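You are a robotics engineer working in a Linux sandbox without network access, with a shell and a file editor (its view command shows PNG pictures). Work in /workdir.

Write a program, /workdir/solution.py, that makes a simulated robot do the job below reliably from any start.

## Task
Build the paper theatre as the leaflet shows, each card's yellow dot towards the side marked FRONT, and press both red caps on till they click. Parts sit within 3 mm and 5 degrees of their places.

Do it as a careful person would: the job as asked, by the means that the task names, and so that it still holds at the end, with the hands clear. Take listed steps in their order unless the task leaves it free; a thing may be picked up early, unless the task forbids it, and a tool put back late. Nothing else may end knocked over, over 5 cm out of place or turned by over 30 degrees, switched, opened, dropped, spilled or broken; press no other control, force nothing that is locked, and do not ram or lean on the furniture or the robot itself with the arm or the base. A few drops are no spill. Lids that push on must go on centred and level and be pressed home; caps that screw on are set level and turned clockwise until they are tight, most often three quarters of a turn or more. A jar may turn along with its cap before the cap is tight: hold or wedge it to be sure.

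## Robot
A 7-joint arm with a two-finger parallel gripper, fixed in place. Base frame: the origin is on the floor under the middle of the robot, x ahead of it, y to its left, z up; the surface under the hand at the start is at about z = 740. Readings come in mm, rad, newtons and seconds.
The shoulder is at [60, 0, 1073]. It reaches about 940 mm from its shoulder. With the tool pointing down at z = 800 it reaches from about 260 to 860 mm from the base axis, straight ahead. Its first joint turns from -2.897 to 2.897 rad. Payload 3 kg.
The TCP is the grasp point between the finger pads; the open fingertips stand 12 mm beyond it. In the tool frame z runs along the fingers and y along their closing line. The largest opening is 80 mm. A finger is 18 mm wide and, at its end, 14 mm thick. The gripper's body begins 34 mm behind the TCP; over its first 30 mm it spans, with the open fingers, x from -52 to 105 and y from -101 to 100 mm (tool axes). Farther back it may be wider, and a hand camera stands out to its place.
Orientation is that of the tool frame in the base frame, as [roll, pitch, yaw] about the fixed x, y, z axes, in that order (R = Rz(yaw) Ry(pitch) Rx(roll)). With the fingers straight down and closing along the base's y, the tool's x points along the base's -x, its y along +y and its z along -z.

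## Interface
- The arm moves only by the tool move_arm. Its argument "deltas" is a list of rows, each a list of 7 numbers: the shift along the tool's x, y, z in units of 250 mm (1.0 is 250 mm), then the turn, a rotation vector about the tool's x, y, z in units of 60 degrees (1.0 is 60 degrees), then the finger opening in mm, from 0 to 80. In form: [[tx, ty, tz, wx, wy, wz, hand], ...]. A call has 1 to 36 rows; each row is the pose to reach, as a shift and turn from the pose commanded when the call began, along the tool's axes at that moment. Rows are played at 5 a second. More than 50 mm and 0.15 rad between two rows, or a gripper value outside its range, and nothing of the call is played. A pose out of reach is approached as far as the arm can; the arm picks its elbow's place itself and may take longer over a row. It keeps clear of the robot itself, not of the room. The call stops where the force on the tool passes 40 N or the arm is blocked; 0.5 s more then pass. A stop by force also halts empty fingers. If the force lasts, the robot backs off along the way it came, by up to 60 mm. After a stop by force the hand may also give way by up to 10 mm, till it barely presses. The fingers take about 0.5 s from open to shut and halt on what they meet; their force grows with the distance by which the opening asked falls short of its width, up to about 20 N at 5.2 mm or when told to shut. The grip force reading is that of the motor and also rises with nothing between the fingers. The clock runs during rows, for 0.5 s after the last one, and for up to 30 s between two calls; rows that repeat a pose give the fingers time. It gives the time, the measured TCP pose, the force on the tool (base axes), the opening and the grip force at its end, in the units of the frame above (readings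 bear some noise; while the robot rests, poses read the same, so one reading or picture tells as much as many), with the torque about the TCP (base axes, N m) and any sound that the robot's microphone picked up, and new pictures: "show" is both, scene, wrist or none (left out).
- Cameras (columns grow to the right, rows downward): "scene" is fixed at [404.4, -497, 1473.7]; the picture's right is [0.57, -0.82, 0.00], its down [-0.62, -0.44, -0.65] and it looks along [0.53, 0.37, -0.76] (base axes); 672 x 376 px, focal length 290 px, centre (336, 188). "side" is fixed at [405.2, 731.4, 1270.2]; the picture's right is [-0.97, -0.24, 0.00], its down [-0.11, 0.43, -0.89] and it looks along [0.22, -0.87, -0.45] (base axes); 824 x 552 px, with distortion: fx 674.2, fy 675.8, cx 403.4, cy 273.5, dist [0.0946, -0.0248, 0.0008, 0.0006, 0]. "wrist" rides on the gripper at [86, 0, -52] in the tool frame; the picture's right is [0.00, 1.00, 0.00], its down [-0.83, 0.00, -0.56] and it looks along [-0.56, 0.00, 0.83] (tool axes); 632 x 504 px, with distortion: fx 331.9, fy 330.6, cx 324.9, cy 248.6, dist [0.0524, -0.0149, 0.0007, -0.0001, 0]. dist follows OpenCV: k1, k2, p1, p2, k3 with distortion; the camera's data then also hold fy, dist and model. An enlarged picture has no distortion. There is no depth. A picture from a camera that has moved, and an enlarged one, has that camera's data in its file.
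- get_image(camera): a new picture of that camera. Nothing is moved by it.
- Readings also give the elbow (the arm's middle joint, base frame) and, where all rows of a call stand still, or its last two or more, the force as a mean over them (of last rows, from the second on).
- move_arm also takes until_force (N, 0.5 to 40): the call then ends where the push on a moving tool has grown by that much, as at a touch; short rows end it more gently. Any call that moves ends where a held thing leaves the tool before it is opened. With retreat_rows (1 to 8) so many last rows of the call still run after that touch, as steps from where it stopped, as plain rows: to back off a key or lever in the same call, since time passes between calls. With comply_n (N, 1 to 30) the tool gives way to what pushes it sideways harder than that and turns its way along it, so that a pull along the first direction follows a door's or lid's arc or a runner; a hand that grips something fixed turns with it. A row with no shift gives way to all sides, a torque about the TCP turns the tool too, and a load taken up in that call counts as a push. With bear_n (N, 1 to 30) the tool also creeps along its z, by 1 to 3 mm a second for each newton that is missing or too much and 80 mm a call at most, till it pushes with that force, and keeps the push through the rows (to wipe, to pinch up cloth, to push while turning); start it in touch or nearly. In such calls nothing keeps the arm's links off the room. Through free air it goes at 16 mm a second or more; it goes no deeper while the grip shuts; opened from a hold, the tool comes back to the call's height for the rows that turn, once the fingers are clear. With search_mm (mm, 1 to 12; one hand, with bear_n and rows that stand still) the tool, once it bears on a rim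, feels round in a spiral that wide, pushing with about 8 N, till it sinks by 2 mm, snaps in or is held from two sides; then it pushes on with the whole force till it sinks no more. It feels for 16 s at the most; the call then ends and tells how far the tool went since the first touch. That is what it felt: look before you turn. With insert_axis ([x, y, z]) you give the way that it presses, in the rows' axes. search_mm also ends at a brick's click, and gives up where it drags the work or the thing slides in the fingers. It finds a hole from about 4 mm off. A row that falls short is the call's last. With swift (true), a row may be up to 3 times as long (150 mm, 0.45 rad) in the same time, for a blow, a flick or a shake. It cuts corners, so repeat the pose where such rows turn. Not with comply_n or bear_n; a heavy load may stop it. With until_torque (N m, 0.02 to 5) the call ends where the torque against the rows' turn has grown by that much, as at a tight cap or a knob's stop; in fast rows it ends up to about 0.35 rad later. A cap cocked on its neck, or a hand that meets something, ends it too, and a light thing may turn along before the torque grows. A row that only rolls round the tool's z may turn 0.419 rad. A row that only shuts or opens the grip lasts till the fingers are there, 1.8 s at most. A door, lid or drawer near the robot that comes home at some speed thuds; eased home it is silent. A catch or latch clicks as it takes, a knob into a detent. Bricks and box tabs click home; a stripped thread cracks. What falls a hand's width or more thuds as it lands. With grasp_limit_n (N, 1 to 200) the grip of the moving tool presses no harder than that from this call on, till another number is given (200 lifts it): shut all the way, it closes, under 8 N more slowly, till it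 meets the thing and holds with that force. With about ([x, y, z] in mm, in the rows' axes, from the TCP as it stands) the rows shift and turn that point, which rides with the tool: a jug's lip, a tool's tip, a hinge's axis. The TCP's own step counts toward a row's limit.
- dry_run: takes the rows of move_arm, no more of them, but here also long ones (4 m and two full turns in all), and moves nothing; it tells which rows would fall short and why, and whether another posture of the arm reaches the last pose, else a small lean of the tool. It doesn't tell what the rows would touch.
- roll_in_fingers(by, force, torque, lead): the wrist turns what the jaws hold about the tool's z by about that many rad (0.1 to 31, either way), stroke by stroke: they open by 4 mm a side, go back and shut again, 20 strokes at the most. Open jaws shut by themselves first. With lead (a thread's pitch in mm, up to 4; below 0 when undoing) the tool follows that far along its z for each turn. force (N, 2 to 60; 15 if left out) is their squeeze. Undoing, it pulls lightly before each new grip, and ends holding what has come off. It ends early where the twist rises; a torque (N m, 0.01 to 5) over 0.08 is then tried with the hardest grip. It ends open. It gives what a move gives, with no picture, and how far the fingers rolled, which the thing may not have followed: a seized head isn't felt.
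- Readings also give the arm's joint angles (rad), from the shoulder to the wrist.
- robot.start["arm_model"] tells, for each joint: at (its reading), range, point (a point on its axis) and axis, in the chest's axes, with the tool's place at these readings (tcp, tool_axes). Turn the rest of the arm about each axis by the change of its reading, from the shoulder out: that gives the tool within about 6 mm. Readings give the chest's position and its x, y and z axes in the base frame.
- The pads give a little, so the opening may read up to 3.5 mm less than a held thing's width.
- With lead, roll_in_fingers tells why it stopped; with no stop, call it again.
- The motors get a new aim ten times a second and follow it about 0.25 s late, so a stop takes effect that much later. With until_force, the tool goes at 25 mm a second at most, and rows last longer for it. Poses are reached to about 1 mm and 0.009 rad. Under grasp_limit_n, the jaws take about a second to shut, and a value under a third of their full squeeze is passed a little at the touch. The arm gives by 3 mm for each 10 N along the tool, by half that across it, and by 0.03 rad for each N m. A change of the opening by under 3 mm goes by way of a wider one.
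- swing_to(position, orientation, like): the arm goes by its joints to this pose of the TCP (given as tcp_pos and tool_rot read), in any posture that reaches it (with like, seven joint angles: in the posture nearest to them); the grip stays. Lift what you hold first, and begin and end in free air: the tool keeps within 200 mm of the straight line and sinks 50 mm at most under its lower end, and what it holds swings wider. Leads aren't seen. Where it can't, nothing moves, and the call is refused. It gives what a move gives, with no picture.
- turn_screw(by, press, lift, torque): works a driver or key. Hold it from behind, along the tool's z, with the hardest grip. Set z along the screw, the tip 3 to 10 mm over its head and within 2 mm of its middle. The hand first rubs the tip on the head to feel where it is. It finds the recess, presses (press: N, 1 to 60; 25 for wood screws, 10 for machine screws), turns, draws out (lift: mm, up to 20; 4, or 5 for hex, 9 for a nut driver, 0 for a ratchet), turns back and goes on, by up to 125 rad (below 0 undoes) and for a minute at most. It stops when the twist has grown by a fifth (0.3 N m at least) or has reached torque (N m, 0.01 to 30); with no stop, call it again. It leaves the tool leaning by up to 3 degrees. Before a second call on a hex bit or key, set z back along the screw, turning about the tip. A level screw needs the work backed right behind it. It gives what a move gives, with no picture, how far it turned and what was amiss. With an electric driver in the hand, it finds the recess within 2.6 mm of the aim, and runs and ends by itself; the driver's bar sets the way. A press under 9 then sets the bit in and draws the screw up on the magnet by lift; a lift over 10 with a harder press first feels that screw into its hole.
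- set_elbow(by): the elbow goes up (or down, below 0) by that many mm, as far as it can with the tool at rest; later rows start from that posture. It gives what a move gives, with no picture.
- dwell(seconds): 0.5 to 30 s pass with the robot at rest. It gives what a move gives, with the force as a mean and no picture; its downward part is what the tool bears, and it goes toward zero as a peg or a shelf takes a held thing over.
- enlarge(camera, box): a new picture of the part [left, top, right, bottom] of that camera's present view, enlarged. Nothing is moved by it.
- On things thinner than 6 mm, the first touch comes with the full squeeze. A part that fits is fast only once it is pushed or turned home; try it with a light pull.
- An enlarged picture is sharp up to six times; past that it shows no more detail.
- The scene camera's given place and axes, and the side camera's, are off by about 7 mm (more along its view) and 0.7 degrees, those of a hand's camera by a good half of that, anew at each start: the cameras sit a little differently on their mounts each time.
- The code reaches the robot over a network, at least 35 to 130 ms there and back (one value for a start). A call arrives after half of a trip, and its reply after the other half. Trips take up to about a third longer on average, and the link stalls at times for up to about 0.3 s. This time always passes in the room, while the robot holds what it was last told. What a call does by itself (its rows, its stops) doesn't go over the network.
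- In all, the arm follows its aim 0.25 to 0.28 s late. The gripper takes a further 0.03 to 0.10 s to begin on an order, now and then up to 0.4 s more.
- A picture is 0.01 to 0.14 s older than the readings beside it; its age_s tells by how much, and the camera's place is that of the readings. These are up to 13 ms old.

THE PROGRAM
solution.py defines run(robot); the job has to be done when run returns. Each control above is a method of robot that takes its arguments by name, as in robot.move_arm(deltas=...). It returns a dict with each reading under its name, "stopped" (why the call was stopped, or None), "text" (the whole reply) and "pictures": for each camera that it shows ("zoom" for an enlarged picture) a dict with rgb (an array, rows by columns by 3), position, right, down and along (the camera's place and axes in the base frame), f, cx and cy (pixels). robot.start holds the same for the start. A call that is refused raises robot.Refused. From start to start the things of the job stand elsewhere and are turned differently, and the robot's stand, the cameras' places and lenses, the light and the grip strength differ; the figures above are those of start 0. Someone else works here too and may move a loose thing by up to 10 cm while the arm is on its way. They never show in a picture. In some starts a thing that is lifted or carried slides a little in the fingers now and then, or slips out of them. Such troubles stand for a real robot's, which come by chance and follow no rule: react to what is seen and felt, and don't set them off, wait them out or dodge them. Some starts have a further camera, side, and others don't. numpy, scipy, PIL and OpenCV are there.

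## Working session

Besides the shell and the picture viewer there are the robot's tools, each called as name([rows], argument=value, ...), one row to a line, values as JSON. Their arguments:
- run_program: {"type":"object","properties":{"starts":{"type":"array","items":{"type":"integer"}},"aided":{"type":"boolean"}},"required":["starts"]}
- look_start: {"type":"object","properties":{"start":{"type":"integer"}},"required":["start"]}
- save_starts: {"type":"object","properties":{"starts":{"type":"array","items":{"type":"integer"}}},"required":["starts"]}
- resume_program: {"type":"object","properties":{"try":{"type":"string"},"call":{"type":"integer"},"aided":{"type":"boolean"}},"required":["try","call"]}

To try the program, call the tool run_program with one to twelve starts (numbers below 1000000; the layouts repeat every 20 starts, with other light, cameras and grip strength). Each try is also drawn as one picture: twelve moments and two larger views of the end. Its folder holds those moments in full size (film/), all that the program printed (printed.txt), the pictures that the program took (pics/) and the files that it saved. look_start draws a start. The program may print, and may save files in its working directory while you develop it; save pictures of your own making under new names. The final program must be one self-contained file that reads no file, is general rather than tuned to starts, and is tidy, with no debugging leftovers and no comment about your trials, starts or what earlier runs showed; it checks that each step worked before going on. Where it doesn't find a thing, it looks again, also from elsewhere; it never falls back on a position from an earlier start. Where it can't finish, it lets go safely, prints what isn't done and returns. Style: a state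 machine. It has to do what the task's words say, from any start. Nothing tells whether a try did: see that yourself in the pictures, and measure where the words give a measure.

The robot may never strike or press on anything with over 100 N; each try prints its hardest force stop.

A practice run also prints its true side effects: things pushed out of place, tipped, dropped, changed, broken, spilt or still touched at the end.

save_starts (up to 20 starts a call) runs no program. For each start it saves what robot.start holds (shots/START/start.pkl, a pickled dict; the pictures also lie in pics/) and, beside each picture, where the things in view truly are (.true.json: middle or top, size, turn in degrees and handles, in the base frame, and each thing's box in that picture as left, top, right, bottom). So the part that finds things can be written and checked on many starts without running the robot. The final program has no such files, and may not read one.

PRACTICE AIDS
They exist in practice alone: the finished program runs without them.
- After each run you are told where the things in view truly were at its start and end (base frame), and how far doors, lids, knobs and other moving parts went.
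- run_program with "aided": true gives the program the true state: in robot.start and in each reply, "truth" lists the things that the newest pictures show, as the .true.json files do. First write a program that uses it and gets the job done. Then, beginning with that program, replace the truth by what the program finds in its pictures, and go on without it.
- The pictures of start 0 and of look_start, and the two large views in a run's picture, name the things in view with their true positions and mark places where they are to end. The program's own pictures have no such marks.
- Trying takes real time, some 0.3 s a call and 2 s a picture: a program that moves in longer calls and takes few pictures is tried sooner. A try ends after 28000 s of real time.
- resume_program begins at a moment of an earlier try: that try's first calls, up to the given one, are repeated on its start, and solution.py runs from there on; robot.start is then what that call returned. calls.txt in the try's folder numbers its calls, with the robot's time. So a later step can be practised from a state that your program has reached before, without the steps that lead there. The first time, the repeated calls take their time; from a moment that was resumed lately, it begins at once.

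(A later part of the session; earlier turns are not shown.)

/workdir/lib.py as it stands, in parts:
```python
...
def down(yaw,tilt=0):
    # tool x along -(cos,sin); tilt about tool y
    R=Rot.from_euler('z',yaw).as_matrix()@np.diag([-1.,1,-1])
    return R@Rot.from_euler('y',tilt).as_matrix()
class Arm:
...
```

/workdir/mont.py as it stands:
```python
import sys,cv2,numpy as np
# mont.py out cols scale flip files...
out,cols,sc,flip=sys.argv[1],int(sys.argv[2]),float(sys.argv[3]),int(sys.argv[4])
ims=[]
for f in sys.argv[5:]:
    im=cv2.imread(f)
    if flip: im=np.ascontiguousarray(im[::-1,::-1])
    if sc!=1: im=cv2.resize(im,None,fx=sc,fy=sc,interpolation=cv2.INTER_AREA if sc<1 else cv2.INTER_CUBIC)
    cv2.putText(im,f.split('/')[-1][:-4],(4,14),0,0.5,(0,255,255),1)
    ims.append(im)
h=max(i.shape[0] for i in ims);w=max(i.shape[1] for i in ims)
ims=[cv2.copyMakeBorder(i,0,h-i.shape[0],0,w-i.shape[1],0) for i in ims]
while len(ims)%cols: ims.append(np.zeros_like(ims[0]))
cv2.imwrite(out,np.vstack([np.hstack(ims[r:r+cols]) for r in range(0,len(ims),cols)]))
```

```bash
cd /workdir
cat > solution.py <<'E'
exec(open('/workdir/lib.py').read())
def run(robot):
    a=Arm(robot); log=open('log.txt','w')
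    def L(*x): log.write(' '.join(map(str,x))+'\n'); log.flush()
    globals()['print']=L
    def dry(poses):
        rows=[list(a.R.T@(np.array(p)-a.p)/250)+list(Rot.from_matrix(a.R.T@R).as_rotvec()/(np.pi/3))+[80] for p,R in poses]
        r=robot.dry_run(deltas=[[float(x) for x in q] for q in rows]); L('DRY',{k:v for k,v in r.items() if k not in('truth','text')})
    def dist(p,R):
        d=np.array(p)-207*R[:,2]-[60,0,1073]; al=d@R[:,2]; return round(float(np.hypot(al,np.sqrt(d@d-al*al)-88)))
    r=np.radians; x=robot.start['tcp_pos'][0]
    def go(p,R,**k): a.go(p,R,**k); L('    ',dist(p,R),a.last['joint angles'],a.last['elbow'],a.last['time_s'])
    if abs(x-449.8)<1:
        go([640,300,1050],down(r(45))); go([700,250,1050],down(r(135)))
        for al in (0,10,20,28,-20):
            L(al,dist([880,163,851],down(r(135),r(al)))); dry([([880,163,1000],down(r(135),r(al))),([880,163,851],down(r(135),r(al)))])
        for al in (-28,-20):
            R=down(r(135),r(-al)); R2=down(r(135),r(al))
            R=R if dist([880,163,851],R)<dist([880,163,851],R2) else R2
            go([800,200,1010],R); go([880,163,1000],R); go([880,163,930],R); go([880,163,885],R,show='wrist'); go([880,163,1000],R)
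    elif abs(x-444.9)<1:
        go([560,100,1050],down(0)); dry([([636,347,1000],down(r(-90))),([636,347,851],down(r(-90)))])
        go([636,347,1000],down(r(-90))); go([636,347,885],down(r(-90)),show='wrist'); go([636,347,1000],down(r(-90))); go([582,47,1000],down(r(-90)))
    else:
        go([450,500,1050],down(r(45))); dry([([275,766,1000],down(r(-45))),([275,766,851],down(r(-45)))])
        R=down(r(-45),r(10)); R2=down(r(-45),r(-10)); R=R if dist([275,766,851],R)<dist([275,766,851],R2) else R2
        go([275,766,1000],R); go([275,766,885],R,show='both'); go([275,766,1000],R)
E
python3 mont.py pics/m.png 3 0.8 0 shots/17/pics/000_scene.png shots/17/pics/000_side.png shots/14/pics/000_side.png shots/6/pics/000_side.png shots/12/pics/000_side.png shots/19/pics/000_side.png
```

```text
(no output)
```

View /workdir/pics/m.png

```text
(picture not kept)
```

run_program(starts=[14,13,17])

```text
start 14: the program ran to its end; ended at 17 s after 17 calls; force stops 0; side effects: none; picture: runs/013_start14/film.png
truly, at the start (base frame, mm): window card middle [436.0, 605.0, 801.0], turned -45.0 degrees; fence card middle [472.0, 451.0, 801.0], turned -45.0 degrees; fir tree card middle [706.0, 218.0, 801.0], turned -45.0 degrees; cottage card middle [766.0, 278.0, 801.0], turned -45.0 degrees; snow hill card middle [377.0, 547.0, 801.0], turned -45.0 degrees; mountain card middle [532.0, 511.0, 801.0], turned -45.0 degrees; cloud card middle [801.0, 122.0, 801.0], turned -45.0 degrees; night sky card middle [861.0, 182.0, 801.0], turned -45.0 degrees; theatre roof middle [856.0, 318.0, 761.0], turned -45.0 degrees; pin cap middle [556.0, 614.0, 759.0], turned 171.0 degrees; pin cap middle [585.0, 571.0, 759.0], turned 135.0 degrees; theatre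 case middle [642.0, 387.0, 817.0], turned -45.0 degrees; paper theatre board middle [663.0, 409.0, 751.0], turned -45.0 degrees
truly, at the end (base frame, mm): window card middle [436.0, 605.0, 801.0], turned -45.0 degrees; fence card middle [472.0, 451.0, 801.0], turned -45.0 degrees; fir tree card middle [706.0, 218.0, 801.0], turned -45.0 degrees; cottage card middle [766.0, 278.0, 801.0], turned -45.0 degrees; snow hill card middle [377.0, 547.0, 801.0], turned -45.0 degrees; mountain card middle [532.0, 511.0, 801.0], turned -45.0 degrees; cloud card middle [801.0, 122.0, 801.0], turned -45.0 degrees; night sky card middle [861.0, 182.0, 801.0], turned -45.0 degrees; theatre roof middle [856.0, 318.0, 761.0], turned -45.0 degrees; pin cap middle [556.0, 614.0, 759.0], turned 171.0 degrees; pin cap middle [585.0, 571.0, 759.0], turned 135.0 degrees; pink long-sleeved baby top middle [1081.0, 315.0, 766.0], its own corners (two of the hem, then the upper outer ends) [[1063.0, 238.0, 744.0], [1015.0, 291.0, 742.0], [1038.0, 343.0, 774.0], [1058.0, 352.0, 756.0]], the middle of its top edge [1060.0, 361.0, 751.0], 17% lying open; theatre case middle [642.0, 387.0, 817.0], turned -45.0 degrees; paper theatre board middle [663.0, 409.0, 751.0], turned -45.0 degrees; paper theatre leaflet middle [879.0, 570.0, 873.0], turned -47.0 degrees

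start 13: the program ran to its end; ended at 12 s after 6 calls; force stops 0; side effects: none; picture: runs/013_start13/film.png
truly, at the start (base frame, mm): window card middle [636.0, 320.0, 801.0], turned -90.0 degrees; fence card middle [553.0, 185.0, 801.0], turned -90.0 degrees; fir tree card middle [553.0, -145.0, 801.0], turned -90.0 degrees; cottage card middle [638.0, -145.0, 801.0], turned -90.0 degrees; snow hill card middle [553.0, 320.0, 801.0], turned -90.0 degrees; mountain card middle [638.0, 185.0, 801.0], turned -90.0 degrees; cloud card middle [553.0, -280.0, 801.0], turned -90.0 degrees; night sky card middle [638.0, -280.0, 801.0], turned -90.0 degrees; theatre roof middle [730.0, -180.0, 761.0], turned -90.0 degrees; pin cap middle [709.0, 268.0, 759.0], turned -13.0 degrees; pin cap middle [718.0, 190.0, 759.0], turned 90.0 degrees; theatre case middle [628.0, 20.0, 817.0], turned -90.0 degrees; paper theatre board middle [658.0, 20.0, 751.0], turned -90.0 degrees
truly, at the end (base frame, mm): window card middle [636.0, 320.0, 801.0], turned -90.0 degrees; fence card middle [553.0, 185.0, 801.0], turned -90.0 degrees; fir tree card middle [553.0, -145.0, 801.0], turned -90.0 degrees; cottage card middle [638.0, -145.0, 801.0], turned -90.0 degrees; snow hill card middle [553.0, 320.0, 801.0], turned -90.0 degrees; mountain card middle [638.0, 185.0, 801.0], turned -90.0 degrees; cloud card middle [553.0, -280.0, 801.0], turned -90.0 degrees; night sky card middle [638.0, -280.0, 801.0], turned -90.0 degrees; theatre roof middle [730.0, -180.0, 761.0], turned -90.0 degrees; pin cap middle [709.0, 268.0, 759.0], turned -13.0 degrees; pin cap middle [718.0, 190.0, 759.0], turned 90.0 degrees; theatre case middle [628.0, 20.0, 817.0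], turned -90.0 degrees; paper theatre board middle [658.0, 20.0, 751.0], turned -90.0 degrees; paper theatre leaflet middle [922.0, -35.0, 873.0], turned -89.0 degrees

start 17: the program ran to its end; ended at 8 s after 5 calls; force stops 0; side effects: none; picture: runs/013_start17/film.png
truly, at the start (base frame, mm): window card middle [294.0, 747.0, 801.0], turned -45.0 degrees; fence card middle [331.0, 593.0, 801.0], turned -45.0 degrees; fir tree card middle [564.0, 359.0, 801.0], turned -45.0 degrees; cottage card middle [624.0, 419.0, 801.0], turned -45.0 degrees; snow hill card middle [235.0, 688.0, 801.0], turned -45.0 degrees; mountain card middle [391.0, 653.0, 801.0], turned -45.0 degrees; cloud card middle [660.0, 264.0, 801.0], turned -45.0 degrees; night sky card middle [720.0, 324.0, 801.0], turned -45.0 degrees; theatre roof middle [714.0, 460.0, 761.0], turned -45.0 degrees; pin cap middle [398.0, 759.0, 759.0], turned 135.0 degrees; pin cap middle [462.0, 721.0, 759.0], turned 1.0 degrees; theatre case middle [501.0, 529.0, 817.0], turned -45.0 degrees; paper theatre board middle [522.0, 550.0, 751.0], turned -45.0 degrees
truly, at the end (base frame, mm): window card middle [294.0, 747.0, 801.0], turned -45.0 degrees; fence card middle [331.0, 593.0, 801.0], turned -45.0 degrees; fir tree card middle [564.0, 359.0, 801.0], turned -45.0 degrees; cottage card middle [624.0, 419.0, 801.0], turned -45.0 degrees; snow hill card middle [235.0, 688.0, 801.0], turned -45.0 degrees; mountain card middle [391.0, 653.0, 801.0], turned -45.0 degrees; cloud card middle [660.0, 264.0, 801.0], turned -45.0 degrees; night sky card middle [720.0, 324.0, 801.0], turned -45.0 degrees; theatre roof middle [714.0, 460.0, 761.0], turned -45.0 degrees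; pin cap middle [398.0, 759.0, 759.0], turned 135.0 degrees; pin cap middle [462.0, 721.0, 759.0], turned 1.0 degrees; yellow baby t-shirt middle [433.0, 967.0, 771.0], its own corners (two of the hem, then the upper outer ends) [[404.0, 896.0, 741.0], [439.0, 950.0, 742.0], [520.0, 983.0, 746.0], [344.0, 1000.0, 741.0]], the middle of its top edge [448.0, 1057.0, 749.0], 23% lying open; theatre case middle [501.0, 529.0, 817.0], turned -45.0 degrees; paper theatre board middle [522.0, 550.0, 751.0], turned -45.0 degrees; paper theatre leaflet middle [670.0, 770.0, 873.0], turned -50.0 degrees
```

```bash
cd /workdir; cat runs/01[345]*/log.txt | cut -c1-420
```

```text
go [ 560.  100. 1050.] -> [559.7, 96.8, 1051.3] [3.141, 0.0, -3.141] [-0.4, 1.0, 0.5] None
     460 [0.065, -0.094, 0.124, 2.231, 0.014, 1.004, 0.182] [110.7, 13.1, 1395.1] 2.1
DRY {'stopped': None, 'every row is in reach': '', 'pictures': {}}
go [ 636.  347. 1000.] -> [634.7, 348.5, 1001.1] [-3.14, 0.004, 1.569] [0.5, -0.6, -0.5] None
     600 [0.679, 0.445, -0.155, 1.639, 0.073, 1.066, 2.073] [233.0, 121.3, 1323.3] 6.2
go [636. 347. 885.] -> [637.1, 348.0, 884.6] [-3.14, 0.004, 1.569] [0.0, 0.6, 0.2] None
     585 [0.665, 0.604, -0.14, 1.703, 0.101, 0.845, 2.056] [261.4, 142.7, 1288.6] 8.2
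go [ 636.  347. 1000.] -> [635.4, 348.8, 998.4] [-3.14, 0.004, 1.567] [-0.2, 0.2, -0.6] None
     600 [0.677, 0.449, -0.155, 1.639, 0.073, 1.061, 2.075] [231.4, 123.8, 1322.5] 9.4
go [ 582.   47. 1000.] -> [580.7, 49.7, 999.7] [3.142, 0.004, 1.571] [0.4, 0.3, 0.6] None
     456 [0.424, 0.014, -0.33, 2.248, 0.002, 0.88, 1.665] [149.5, 14.0, 1388.5] 12.3
go [ 640.  300. 1050.] -> [638.0, 299.3, 1049.8] [-3.138, -0.002, -2.355] [0.1, 1.3, -0.3] None
     594 [0.459, 0.328, 0.023, 1.682, -0.012, 1.131, -0.302] [218.3, 80.0, 1344.7] 2.1
go [ 700.  250. 1050.] -> [701.1, 250.4, 1051.0] [3.138, 0.005, -0.782] [-0.7, 0.3, 0.3] None
     627 [0.209, 0.464, 0.204, 1.484, -0.094, 1.21, -1.936] [266.7, 61.6, 1319.9] 5.2
0 748
DRY {'stopped': None, 'would fall short': 'row 1, 2 (row 1: the arm is stretched; short by 58.0 mm and 0.0 rad; no clear posture reaches the last pose from here; it does with the tool turned by [0.0, -0.524, 0.0] rad about the base axes)', 'pictures': {}}
10 729
DRY {'stopped': None, 'would fall short': 'row 1, 2 (row 1: the arm is stretched; short by 37.0 mm and 0.035 rad; no clear posture reaches the last pose from here; it does with the tool turned by [0.367, -0.367, 0.087] rad about the base axes)', 'pictures': {}}
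20 713
DRY {'stopped': None, 'would fall short': 'row 1 (row 1: the arm is stretched; short by 5.0 mm and 0.0 rad; another posture of the arm reaches the last pose)', 'pictures': {}}
28 703
DRY {'stopped': None, 'every row is in reach': '', 'pictures': {}}
-20 791
DRY {'stopped': None, 'would fall short': 'row 1, 2 (row 1: the arm is stretched; short by 89.0 mm and 0.157 rad; no clear posture reaches the last pose from here)', 'pictures': {}}
go [ 800.  200. 1010.] -> [797.4, 202.0, 1009.8] [-3.141, -0.487, -0.785] [0.2, 0.4, 1.0] None
     645 [0.342, 0.641, 0.01, 1.375, -0.545, 0.981, -1.731] [299.0, 85.9, 1276.9] 7.0
go [ 880.  163. 1000.] -> [879.8, 161.7, 999.7] [-3.141, -0.487, -0.787] [-0.6, -0.5, -0.4] None
     706 [0.269, 0.976, 0.012, 0.841, -0.482, 1.122, -1.913] [355.6, 84.8, 1179.2] 8.2
go [880. 163. 930.] -> [883.2, 163.3, 928.5] [3.141, -0.49, -0.787] [-0.3, -0.1, 0.4] None
     701 [0.271, 1.059, 0.0, 0.867, -0.501, 1.019, -1.861] [364.4, 84.2, 1159.3] 9.2
go [880. 163. 885.] -> [881.3, 163.5, 882.8] [-3.14, -0.489, -0.787] [0.0, -0.2, 1.3] None
     701 [0.272, 1.11, -0.009, 0.89, -0.515, 0.951, -1.824] [367.8, 83.8, 1142.1] 10.2
go [ 880.  163. 1000.] -> [881.2, 164.2, 1001.3] [3.142, -0.485, -0.786] [0.3, 0.0, -0.7] None
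     706 [0.271, 0.991, 0.016, 0.808, -0.482, 1.138, -1.918] [358.0, 83.5, 1177.4] 11.3
go [ 800.  200. 1010.] -> [800.1, 197.9, 1011.3] [3.14, -0.352, -0.784] [0.1, -0.7, 0.5] None
     658 [0.29, 0.672, 0.049, 1.295, -0.401, 1.051, -1.852] [311.5, 76.9, 1268.3] 12.7
go [ 880.  163. 1000.] -> [879.5, 163.1, 999.9] [-3.14, -0.353, -0.785] [-0.3, -0.1, -0.5] None
     720 [0.253, 1.152, 0.035, 0.492, -0.346, 1.328, -2.037] [368.0, 84.3, 1124.5] 14.1
go [880. 163. 930.] -> [880.2, 163.6, 929.9] [-3.14, -0.354, -0.786] [-0.5, 0.2, -0.7] None
     713 [0.243, 1.119, 0.033, 0.728, -0.367, 1.136, -1.972] [368.7, 77.4, 1134.9] 15.3
go [880. 163. 885.] -> [878.6, 163.4, 886.4] [-3.14, -0.354, -0.786] [0.9, 0.2, 0.0] None
     712 [0.241, 1.15, 0.028, 0.778, -0.379, 1.056, -1.944] [373.7, 77.6, 1127.7] 16.3
go [ 880.  163. 1000.] -> [878.4, 160.2, 1003.9] [-3.138, -0.352, -0.786] [0.1, 0.9, -0.8] None
     720 [0.244, 1.087, 0.04, 0.599, -0.353, 1.286, -2.026] [369.4, 77.8, 1149.9] 17.5
go [ 450.  500. 1050.] -> [448.3, 501.0, 1051.6] [-3.14, -0.005, -2.356] [-0.3, 1.1, 0.8] None
     576 [0.712, 0.283, 0.223, 1.751, -0.07, 1.121, 0.171] [176.2, 118.9, 1354.1] 2.1
DRY {'stopped': None, 'every row is in reach': '', 'pictures': {}}
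go [ 275.  766. 1000.] -> [275.0, 763.4, 999.0] [3.14, -0.172, 2.353] [-0.6, 0.2, 0.4] None
     702 [1.201, 0.881, 0.115, 0.942, 0.068, 1.239, 2.039] [160.1, 283.5, 1210.6] 5.5
go [275. 766. 885.] -> [277.4, 765.4, 883.3] [-3.141, -0.173, 2.358] [0.5, -0.1, -0.7] None
     691 [1.199, 0.998, 0.112, 1.03, 0.072, 1.038, 2.007] [163.9, 289.9, 1175.3] 6.9
go [ 275.  766. 1000.] -> [279.2, 763.9, 999.1] [-3.141, -0.173, 2.358] [0.1, -0.1, -0.4] None
     702 [1.197, 0.894, 0.112, 0.918, 0.07, 1.253, 2.03] [158.2, 280.1, 1206.9] 8.1
```

```bash
cd /workdir && ls && cat lib.py && cat vis.py
```

```text
cal1.pkl
cal1.py
lib.py
mont.py
pics
runs
shots
solution.py
start0
t1.py
t2.py
t3.py
t4.py
t5.py
t6.py
v0
v1
views0.pkl
views1.pkl
vis.py
import numpy as np, cv2, pickle
from scipy.spatial.transform import Rotation as Rot
def Rm(r): return Rot.from_euler('xyz',r).as_matrix()
def down(yaw,tilt=0):
    # tool x along -(cos,sin); tilt about tool y
    R=Rot.from_euler('z',yaw).as_matrix()@np.diag([-1.,1,-1])
    return R@Rot.from_euler('y',tilt).as_matrix()
class Arm:
    def __init__(s,robot):
        s.r=robot; s.last=robot.start; s.p=np.array(robot.start['tcp_pos'],float); s.R=Rm(robot.start['tool_rot']); s.g=80
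    def go(s,p,R=None,g=None,step=40,hold=0,**k):
        p=np.array(p,float); R=s.R if R is None else R; g=s.g if g is None else g
        d=s.R.T@(p-s.p); w=Rot.from_matrix(s.R.T@R).as_rotvec()
        n=max(1,int(np.ceil(max(np.linalg.norm(d)/step,np.linalg.norm(w)/0.13))))
        rows=[list(d*i/n/250)+list(w*i/n/(np.pi/3))+[g] for i in range(1,n+1)]
        rows+= [rows[-1]]*hold
        s.last=s.r.move_arm(deltas=[[float(x) for x in r] for r in rows],**k)
        s.p,s.R,s.g=p,R,g
        if s.last['stopped']:
            s.p=np.array(s.last['tcp_pos'],float); s.R=Rm(s.last['tool_rot'])
        print('go',np.round(p,1),'->',s.last['tcp_pos'],s.last['tool_rot'],s.last['ft_force'],s.last['stopped'])
        return s.last
import numpy as np, cv2, pickle
from scipy.spatial.transform import Rotation as Rot
from scipy.optimize import least_squares
def T(R=np.eye(3),t=(0,0,0)):
    M=np.eye(4); M[:3,:3]=R; M[:3,3]=t; return M
def X(v): return T(Rot.from_rotvec(v[3:6]).as_matrix(),v[:3])
def ap(M,P): return np.asarray(P,float)@M[:3,:3].T+M[:3,3]
inv=np.linalg.inv
class View:
    def __init__(s,p):
        s.rgb=p['rgb']; s.tag=p.get('tag')
        R=np.array([p['right'],p['down'],p['along']],float).T
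        u,_,v=np.linalg.svd(R); s.T=T(u@v,p['position'])
        s.f=p['f']; s.fy=p.get('fy',p['f']); s.cx=p['cx']; s.cy=p['cy']; s.dist=p.get('dist')
        s.p=p
    def pix(s,Q):
        x=Q[...,0]/Q[...,2]; y=Q[...,1]/Q[...,2]
        if s.dist is not None:
            k1,k2,p1,p2,k3=s.dist; r=x*x+y*y; g=1+r*(k1+r*(k2+r*k3))
            x,y=x*g+2*p1*x*y+p2*(r+2*x*x), y*g+p1*(r+2*y*y)+2*p2*x*y
        return np.stack([s.f*x+s.cx,s.fy*y+s.cy],-1)
    def norm(s,uv):
        uv=np.asarray(uv,float).reshape(-1,1,2)
        K=np.array([[s.f,0,s.cx],[0,s.fy,s.cy],[0,0,1]])
        return cv2.undistortPoints(uv,K,np.zeros(5) if s.dist is None else np.array(s.dist,float)).reshape(-1,2)
    def proj(s,P,D=np.eye(4)): return s.pix(ap(inv(s.T@D),P))
def rect(views,O,a,b,ra,rb,s,D=np.eye(4),grid=10):
    A,B=np.meshgrid(np.arange(ra[0],ra[1],1/s),np.arange(rb[0],rb[1],1/s))
    P=np.array(O,float)+A[...,None]*np.array(a)+B[...,None]*np.array(b)
    out=np.zeros(A.shape+(3,),np.uint8)
    for v in views:
        uv=v.proj(P,D).astype(np.float32); h,w=v.rgb.shape[:2]
        m=(uv[...,0]>=0)&(uv[...,0]<=w-1)&(uv[...,1]>=0)&(uv[...,1]<=h-1)
        im=cv2.remap(v.rgb,uv[...,0],uv[...,1],cv2.INTER_CUBIC); out[m]=im[m]
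    out=np.ascontiguousarray(out[:,:,::-1])
    if grid:
        for x in range(int(np.ceil(ra[0]/grid))*grid,int(ra[1]),grid):
            X_=int(round((x-ra[0])*s)); out[::4,X_]=(0,255,255); cv2.putText(out,str(x),(X_+2,12),0,0.4,(0,255,255),1)
        for y in range(int(np.ceil(rb[0]/grid))*grid,int(rb[1]),grid):
            Y_=int(round((y-rb[0])*s)); out[Y_,::4]=(0,255,255); cv2.putText(out,str(y),(2,Y_+12),0,0.4,(0,255,255),1)
    return out

# ---- edge tracking
def hidden(P,C,boxes):
    """P: Nx3 world points, C camera centre, boxes: list of (T, lo, hi)"""
    out=np.zeros(len(P),bool)
    for M,lo,hi in boxes:
        Mi=inv(M); p=ap(Mi,P); c=ap(Mi,C); d=c-p
        d=np.where(np.abs(d)<1e-9,1e-9,d)
        t0=(np.array(lo)-p)/d; t1=(np.array(hi)-p)/d
        a=np.minimum(t0,t1).max(1); b=np.maximum(t0,t1).min(1)
        L=np.linalg.norm(d,axis=1)
        out|=(b>np.maximum(a,0)+0.6/L)&(a<1)
    return out
def profiles(v,uv,n,r,along=2.0):
    s=np.arange(-r-4,r+5,1.0); t=np.stack([-n[:,1],n[:,0]],1)
    im=v.rgb.astype(np.float32); acc=0
    for k in (-1,-.5,0,.5,1):
        G=(uv+k*along*t)[:,None,:]+s[None,:,None]*n[:,None,:]
        acc=acc+cv2.remap(im,G[...,0].astype(np.float32),G[...,1].astype(np.float32),cv2.INTER_LINEAR,borderMode=cv2.BORDER_REPLICATE)
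    return acc/5
def search(v,uv,n,r,W,thr):
    """n points outwards. W: Nx3 weights on log rgb, inside minus outside must exceed thr"""
    pr=profiles(v,uv,n,r); lg=np.log(pr+6)
    m=pr.shape[1]; i=np.arange(4,m-4)
    g=np.linalg.norm(pr[:,2:]-pr[:,:-2],axis=2); g=np.pad(g,((0,0),(1,1)))
    g=cv2.GaussianBlur(g,(5,1),0.8,sigmaY=0.01)
    con=(((lg[:,i-2]+lg[:,i-3])-(lg[:,i+2]+lg[:,i+3]))/2*W[:,None,:]).sum(2)
    pk=(g[:,i]>=g[:,i-1])&(g[:,i]>g[:,i+1])&(con>thr[:,None])&(g[:,i]>4)
    off=i-(r+4)
    sc=np.where(pk,np.minimum(con/thr[:,None],4)*np.sqrt(g[:,i])*np.exp(-0.5*(off/(0.8*r))**2),0)
    j=sc.argmax(1); k=np.arange(len(uv)); ok=sc[k,j]>0; J=i[j]
    a,b,c=g[k,J-1],g[k,J],g[k,J+1]
    d=off[j]+0.5*(a-c)/np.minimum(a-2*b+c,-1e-6)
    return d,ok
```

```bash
cd /workdir && cat cal1.py && cat mont.py && cat solution.py && ls runs
```

```text
from vis import *
import sys
V=[View(p) for p in pickle.load(open('views0.pkl','rb'))]
use=[v for v in V if v.tag[0]=='c' and (v.dist is None or v.tag in('c0','c2','c5','c4'))]
dims=dict(H=119.5,Hw=120.,Lt=58.,Lf=58.,wo=66.,wi=56.,ti=50.5,L=58.,tw=3.,pitch=13.,end=49.,m0=-98.,m1=158.,mw=110.,b0=-110.,b1=170.,bw=370.,fl=13.)
GRN=[1,-1,0];TAB=[1,0,-1];LUM=[1/3,1/3,1/3]
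def edges(d):
    E=[] # body,a,b,outward,W,thr,step
    H=d['H']
    def e(body,a,b,o,W,thr,step=4): E.append((body,a,b,o,W,thr,step))
    for s in (1,-1):
        e(0,(d['m0'],s*d['mw'],0),(d['m1'],s*d['mw'],0),(0,-s,0),GRN,.2,8)
        e(0,(d['b0'],s*d['bw'],0),(d['b1'],s*d['bw'],0),(0,s,0),TAB,.2,8)
        e(1,(-d['L'],s*d['wo'],d['Hw']),(d['L'],s*d['wo'],d['Hw']),(0,s,0),GRN,.2,3)
        e(1,(-d['L'],s*d['wo'],d['Hw']),(d['L'],s*d['wo'],d['Hw']),(0,s,0),LUM,.2,3)
        for q in (1,-1):
            e(1,(q*d['L'],s*d['wi'],d['Hw']),(q*d['L'],s*d['wo'],d['Hw']),(q,0,0),GRN,.2,2)
            e(1,(q*d['L'],s*d['wi'],d['Hw']),(q*d['L'],s*d['wo'],d['Hw']),(q,0,0),LUM,.2,2)
            e(1,(q*d['Lt'],s*d['ti'],H-5),(q*d['Lt'],s*d['ti'],15),(q,0,0),GRN,.2,6)
            e(1,(q*d['end'],s*d['ti'],H),(q*d['end'],s*d['wi'],H),(-q,0,0),LUM,.15,1.5)
        for k in range(-3,4):
            u=k*d['pitch']
            for q in (1,-1): e(1,(u+q*d['tw'],s*d['ti'],H),(u+q*d['tw'],s*d['wi'],H),(q,0,0),LUM,.15,1.5)
            e(1,(u-d['tw'],s*d['ti'],H),(u+d['tw'],s*d['ti'],H),(0,-s,0),LUM,.15,1.5)
        for k in range(8):
            u=(k-3.5)*d['pitch']
            e(1,(u-3,s*d['wi'],d['Hw']),(u+3,s*d['wi'],d['Hw']),(0,-s,0),LUM,.15,1.5)
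    for q in (1,-1): e(1,(q*d['Lf'],-48,d['fl']),(q*d['Lf'],48,d['fl']),(q,0,0),GRN,.2,5)
    e(0,(d['m0'],-d['mw'],0),(d['m0'],d['mw'],0),(1,0,0),GRN,.2,8)
    e(0,(d['m1'],-d['mw'],0),(d['m1'],d['mw'],0),(-1,0,0),GRN,.2,8)
    e(0,(d['b1'],-d['bw'],0),(d['b1'],d['bw'],0),(1,0,0),TAB,.2,12)
    return E
E0=edges(dims); idx=[];fr=[]
for i,e in enumerate(E0):
    L=np.linalg.norm(np.subtract(e[2],e[1])); n=max(1,int((L-1.5)/e[6]))
    for k in range(n): idx.append(i); fr.append((0.75+(k+.5)*(L-1.5)/n)/L)
idx=np.array(idx);fr=np.array(fr)[:,None]
body=np.array([e[0] for e in E0])[idx]; O=np.array([e[3] for e in E0],float)[idx]; W=np.array([e[4] for e in E0],float)[idx]; TH=np.array([e[5] for e in E0])[idx]
Dv=np.array([np.subtract(e[2],e[1]) for e in E0],float)[idx]; Dv/=np.linalg.norm(Dv,axis=1)[:,None]
names=[k for k in dims if k not in('pitch',)]
tags=sorted({v.tag for v in use})
def unpack(x):
    D=X(x[:6]); B=[X([x[6],x[7],x[8],0,0,x[9]]),None]; B[1]=B[0]@X([x[10],x[11],0,0,0,x[12]])
    d=dict(dims); 
    for i,k in enumerate(names): d[k]=dims[k]+x[13+i]
    J={t:X(x[13+len(names)+6*i:][:6]) for i,t in enumerate(tags)}
    return D,B,d,J,x[-3:]
def pts(B,d):
    E=edges(d); a=np.array([e[1] for e in E],float)[idx]; b=np.array([e[2] for e in E],float)[idx]
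    P=a+(b-a)*fr
    return np.where(body[:,None]==0,ap(B[0],P),ap(B[1],P))
def pj(v,P,D,J,K):
    Q=ap(inv(v.T@D@J[v.tag]),P); Q=Q*np.array([1+K[0],1+K[0]+K[1],1]); return v.pix(Q)+K[2]*100
x=np.zeros(13+len(names)+6*len(tags)+3); x[6:9]=628,-30,749
for it,(rmm,dsig,jit) in enumerate([(6,1,.01),(4,3,.01),(2.5,3,.01),(1.5,3,.01),(1,3,.3),(.7,3,.3),(.7,3,.3)]):
    D,B,d,J,K=unpack(x); P=pts(B,d); obs=[]
    boxes=[(B[1],(-58,d['wi'],0),(58,d['wo'],d['H'])),(B[1],(-58,-d['wo'],0),(58,-d['wi'],d['H'])),(B[1],(-58,d['ti'],0),(58,d['wo'],d['H']-3)),(B[1],(-58,-d['wo'],0),(58,-d['ti'],d['H']-3)),(B[1],(-58,-60,0),(58,60,d['fl']))]
    for v in use:
        uv=pj(v,P,D,J,K); C=(v.T@D)[:3,3]; z=np.linalg.norm(P-C,axis=1)
        t=pj(v,P+Dv*.1,D,J,K)-uv; t/=np.linalg.norm(t,axis=1)[:,None]; n=np.stack([t[:,1],-t[:,0]],1)
        o=pj(v,P+O*.1,D,J,K)-uv; n*=np.sign((n*o).sum(1))[:,None]
        m=(uv>6).all(1)&(uv[:,0]<626)&(uv[:,1]<498)&~hidden(P,C,boxes)&(ap(inv(v.T),P)[:,2]>20)
        if it==0: m&=(W[:,2]<=0)
        k=np.flatnonzero(m); r=max(2,int(rmm*v.f/np.median(z[k])))
        dd,ok=search(v,uv[k],n[k],r,W[k],TH[k]); k=k[ok]
        obs.append((v,k,n[k],(uv[k]*n[k]).sum(1)+dd[ok],z[k]/v.f))
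    def res(x,raw=False):
        D,B,d,J,K=unpack(x); P=pts(B,d)
        r=[((pj(v,P[k],D,J,K)*n).sum(1)-c)*s for v,k,n,c,s in obs]
        if raw: return r
        r=np.concatenate(r); sc=rmm/4; r=np.sign(r)*sc*np.sqrt(np.log1p((r/sc)**2))/0.3
        nj=len(tags)
        return np.concatenate([r,x[:3]/5,x[3:6]/.01,x[10:13]/[.5,.5,.005],x[13:13+len(names)]/dsig,x[13+len(names):-3]/np.tile([jit]*3+[jit/300]*3,nj),x[-3:]/.01])
    x=least_squares(res,x,x_scale='jac',max_nfev=12).x
    r=res(x,True); D,B,d,J,K=unpack(x)
    print(it,len(np.concatenate(r)),'med',np.median(np.abs(np.concatenate(r))).round(3),'he',x[:3].round(2),np.degrees(x[3:6]).round(2),'board',x[6:9].round(2),np.degrees(x[9]).round(2),x[10:13].round(3),'K',K.round(4))
print({k:round(float(v),2) for k,v in d.items()})
for i,t in enumerate(tags): j=x[13+len(names)+6*i:][:6]; print(t,j[:3].round(2),(j[3:]*1000).round(2))
pickle.dump((D,B,d),open('cal1.pkl','wb'))
P=pts(B,d); ims=[]
for (v,k,n,c,s),rr in zip(obs,r):
    im=np.ascontiguousarray(v.rgb[:,:,::-1])
    for p,e in zip(pj(v,P[k],D,J,K),rr): cv2.circle(im,tuple(np.round(p*8).astype(int)),10,(0,255,0) if abs(e)<.25 else (0,0,255),-1,cv2.LINE_AA,3)
    ims.append(im)
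cv2.imwrite('pics/m.png',np.vstack([np.hstack([ims[i] for i in r]) for r in ([1,2,5],[8,9,11])]))
import sys,cv2,numpy as np
# mont.py out cols scale flip files...
out,cols,sc,flip=sys.argv[1],int(sys.argv[2]),float(sys.argv[3]),int(sys.argv[4])
ims=[]
for f in sys.argv[5:]:
    im=cv2.imread(f)
    if flip: im=np.ascontiguousarray(im[::-1,::-1])
    if sc!=1: im=cv2.resize(im,None,fx=sc,fy=sc,interpolation=cv2.INTER_AREA if sc<1 else cv2.INTER_CUBIC)
    cv2.putText(im,f.split('/')[-1][:-4],(4,14),0,0.5,(0,255,255),1)
    ims.append(im)
h=max(i.shape[0] for i in ims);w=max(i.shape[1] for i in ims)
ims=[cv2.copyMakeBorder(i,0,h-i.shape[0],0,w-i.shape[1],0) for i in ims]
while len(ims)%cols: ims.append(np.zeros_like(ims[0]))
cv2.imwrite(out,np.vstack([np.hstack(ims[r:r+cols]) for r in range(0,len(ims),cols)]))
exec(open('/workdir/lib.py').read())
def run(robot):
    a=Arm(robot); log=open('log.txt','w')
    def L(*x): log.write(' '.join(map(str,x))+'\n'); log.flush()
    globals()['print']=L
    def dry(poses):
        rows=[list(a.R.T@(np.array(p)-a.p)/250)+list(Rot.from_matrix(a.R.T@R).as_rotvec()/(np.pi/3))+[80] for p,R in poses]
        r=robot.dry_run(deltas=[[float(x) for x in q] for q in rows]); L('DRY',{k:v for k,v in r.items() if k not in('truth','text')})
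    def dist(p,R):
        d=np.array(p)-207*R[:,2]-[60,0,1073]; al=d@R[:,2]; return round(float(np.hypot(al,np.sqrt(d@d-al*al)-88)))
    r=np.radians; x=robot.start['tcp_pos'][0]
    def go(p,R,**k): a.go(p,R,**k); L('    ',dist(p,R),a.last['joint angles'],a.last['elbow'],a.last['time_s'])
    if abs(x-449.8)<1:
        go([640,300,1050],down(r(45))); go([700,250,1050],down(r(135)))
        for al in (0,10,20,28,-20):
            L(al,dist([880,163,851],down(r(135),r(al)))); dry([([880,163,1000],down(r(135),r(al))),([880,163,851],down(r(135),r(al)))])
        for al in (-28,-20):
            R=down(r(135),r(-al)); R2=down(r(135),r(al))
            R=R if dist([880,163,851],R)<dist([880,163,851],R2) else R2
            go([800,200,1010],R); go([880,163,1000],R); go([880,163,930],R); go([880,163,885],R,show='wrist'); go([880,163,1000],R)
    elif abs(x-444.9)<1:
        go([560,100,1050],down(0)); dry([([636,347,1000],down(r(-90))),([636,347,851],down(r(-90)))])
        go([636,347,1000],down(r(-90))); go([636,347,885],down(r(-90)),show='wrist'); go([636,347,1000],down(r(-90))); go([582,47,1000],down(r(-90)))
    else:
        go([450,500,1050],down(r(45))); dry([([275,766,1000],down(r(-45))),([275,766,851],down(r(-45)))])
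        R=down(r(-45),r(10)); R2=down(r(-45),r(-10)); R=R if dist([275,766,851],R)<dist([275,766,851],R2) else R2
        go([275,766,1000],R); go([275,766,885],R,show='both'); go([275,766,1000],R)
002_start0
003_start0
004_start0
005_start0
006_start0
007_start0
008_start0
009_start0
010_start0
011_start0
012_start0
013_start13
013_start14
013_start17
```

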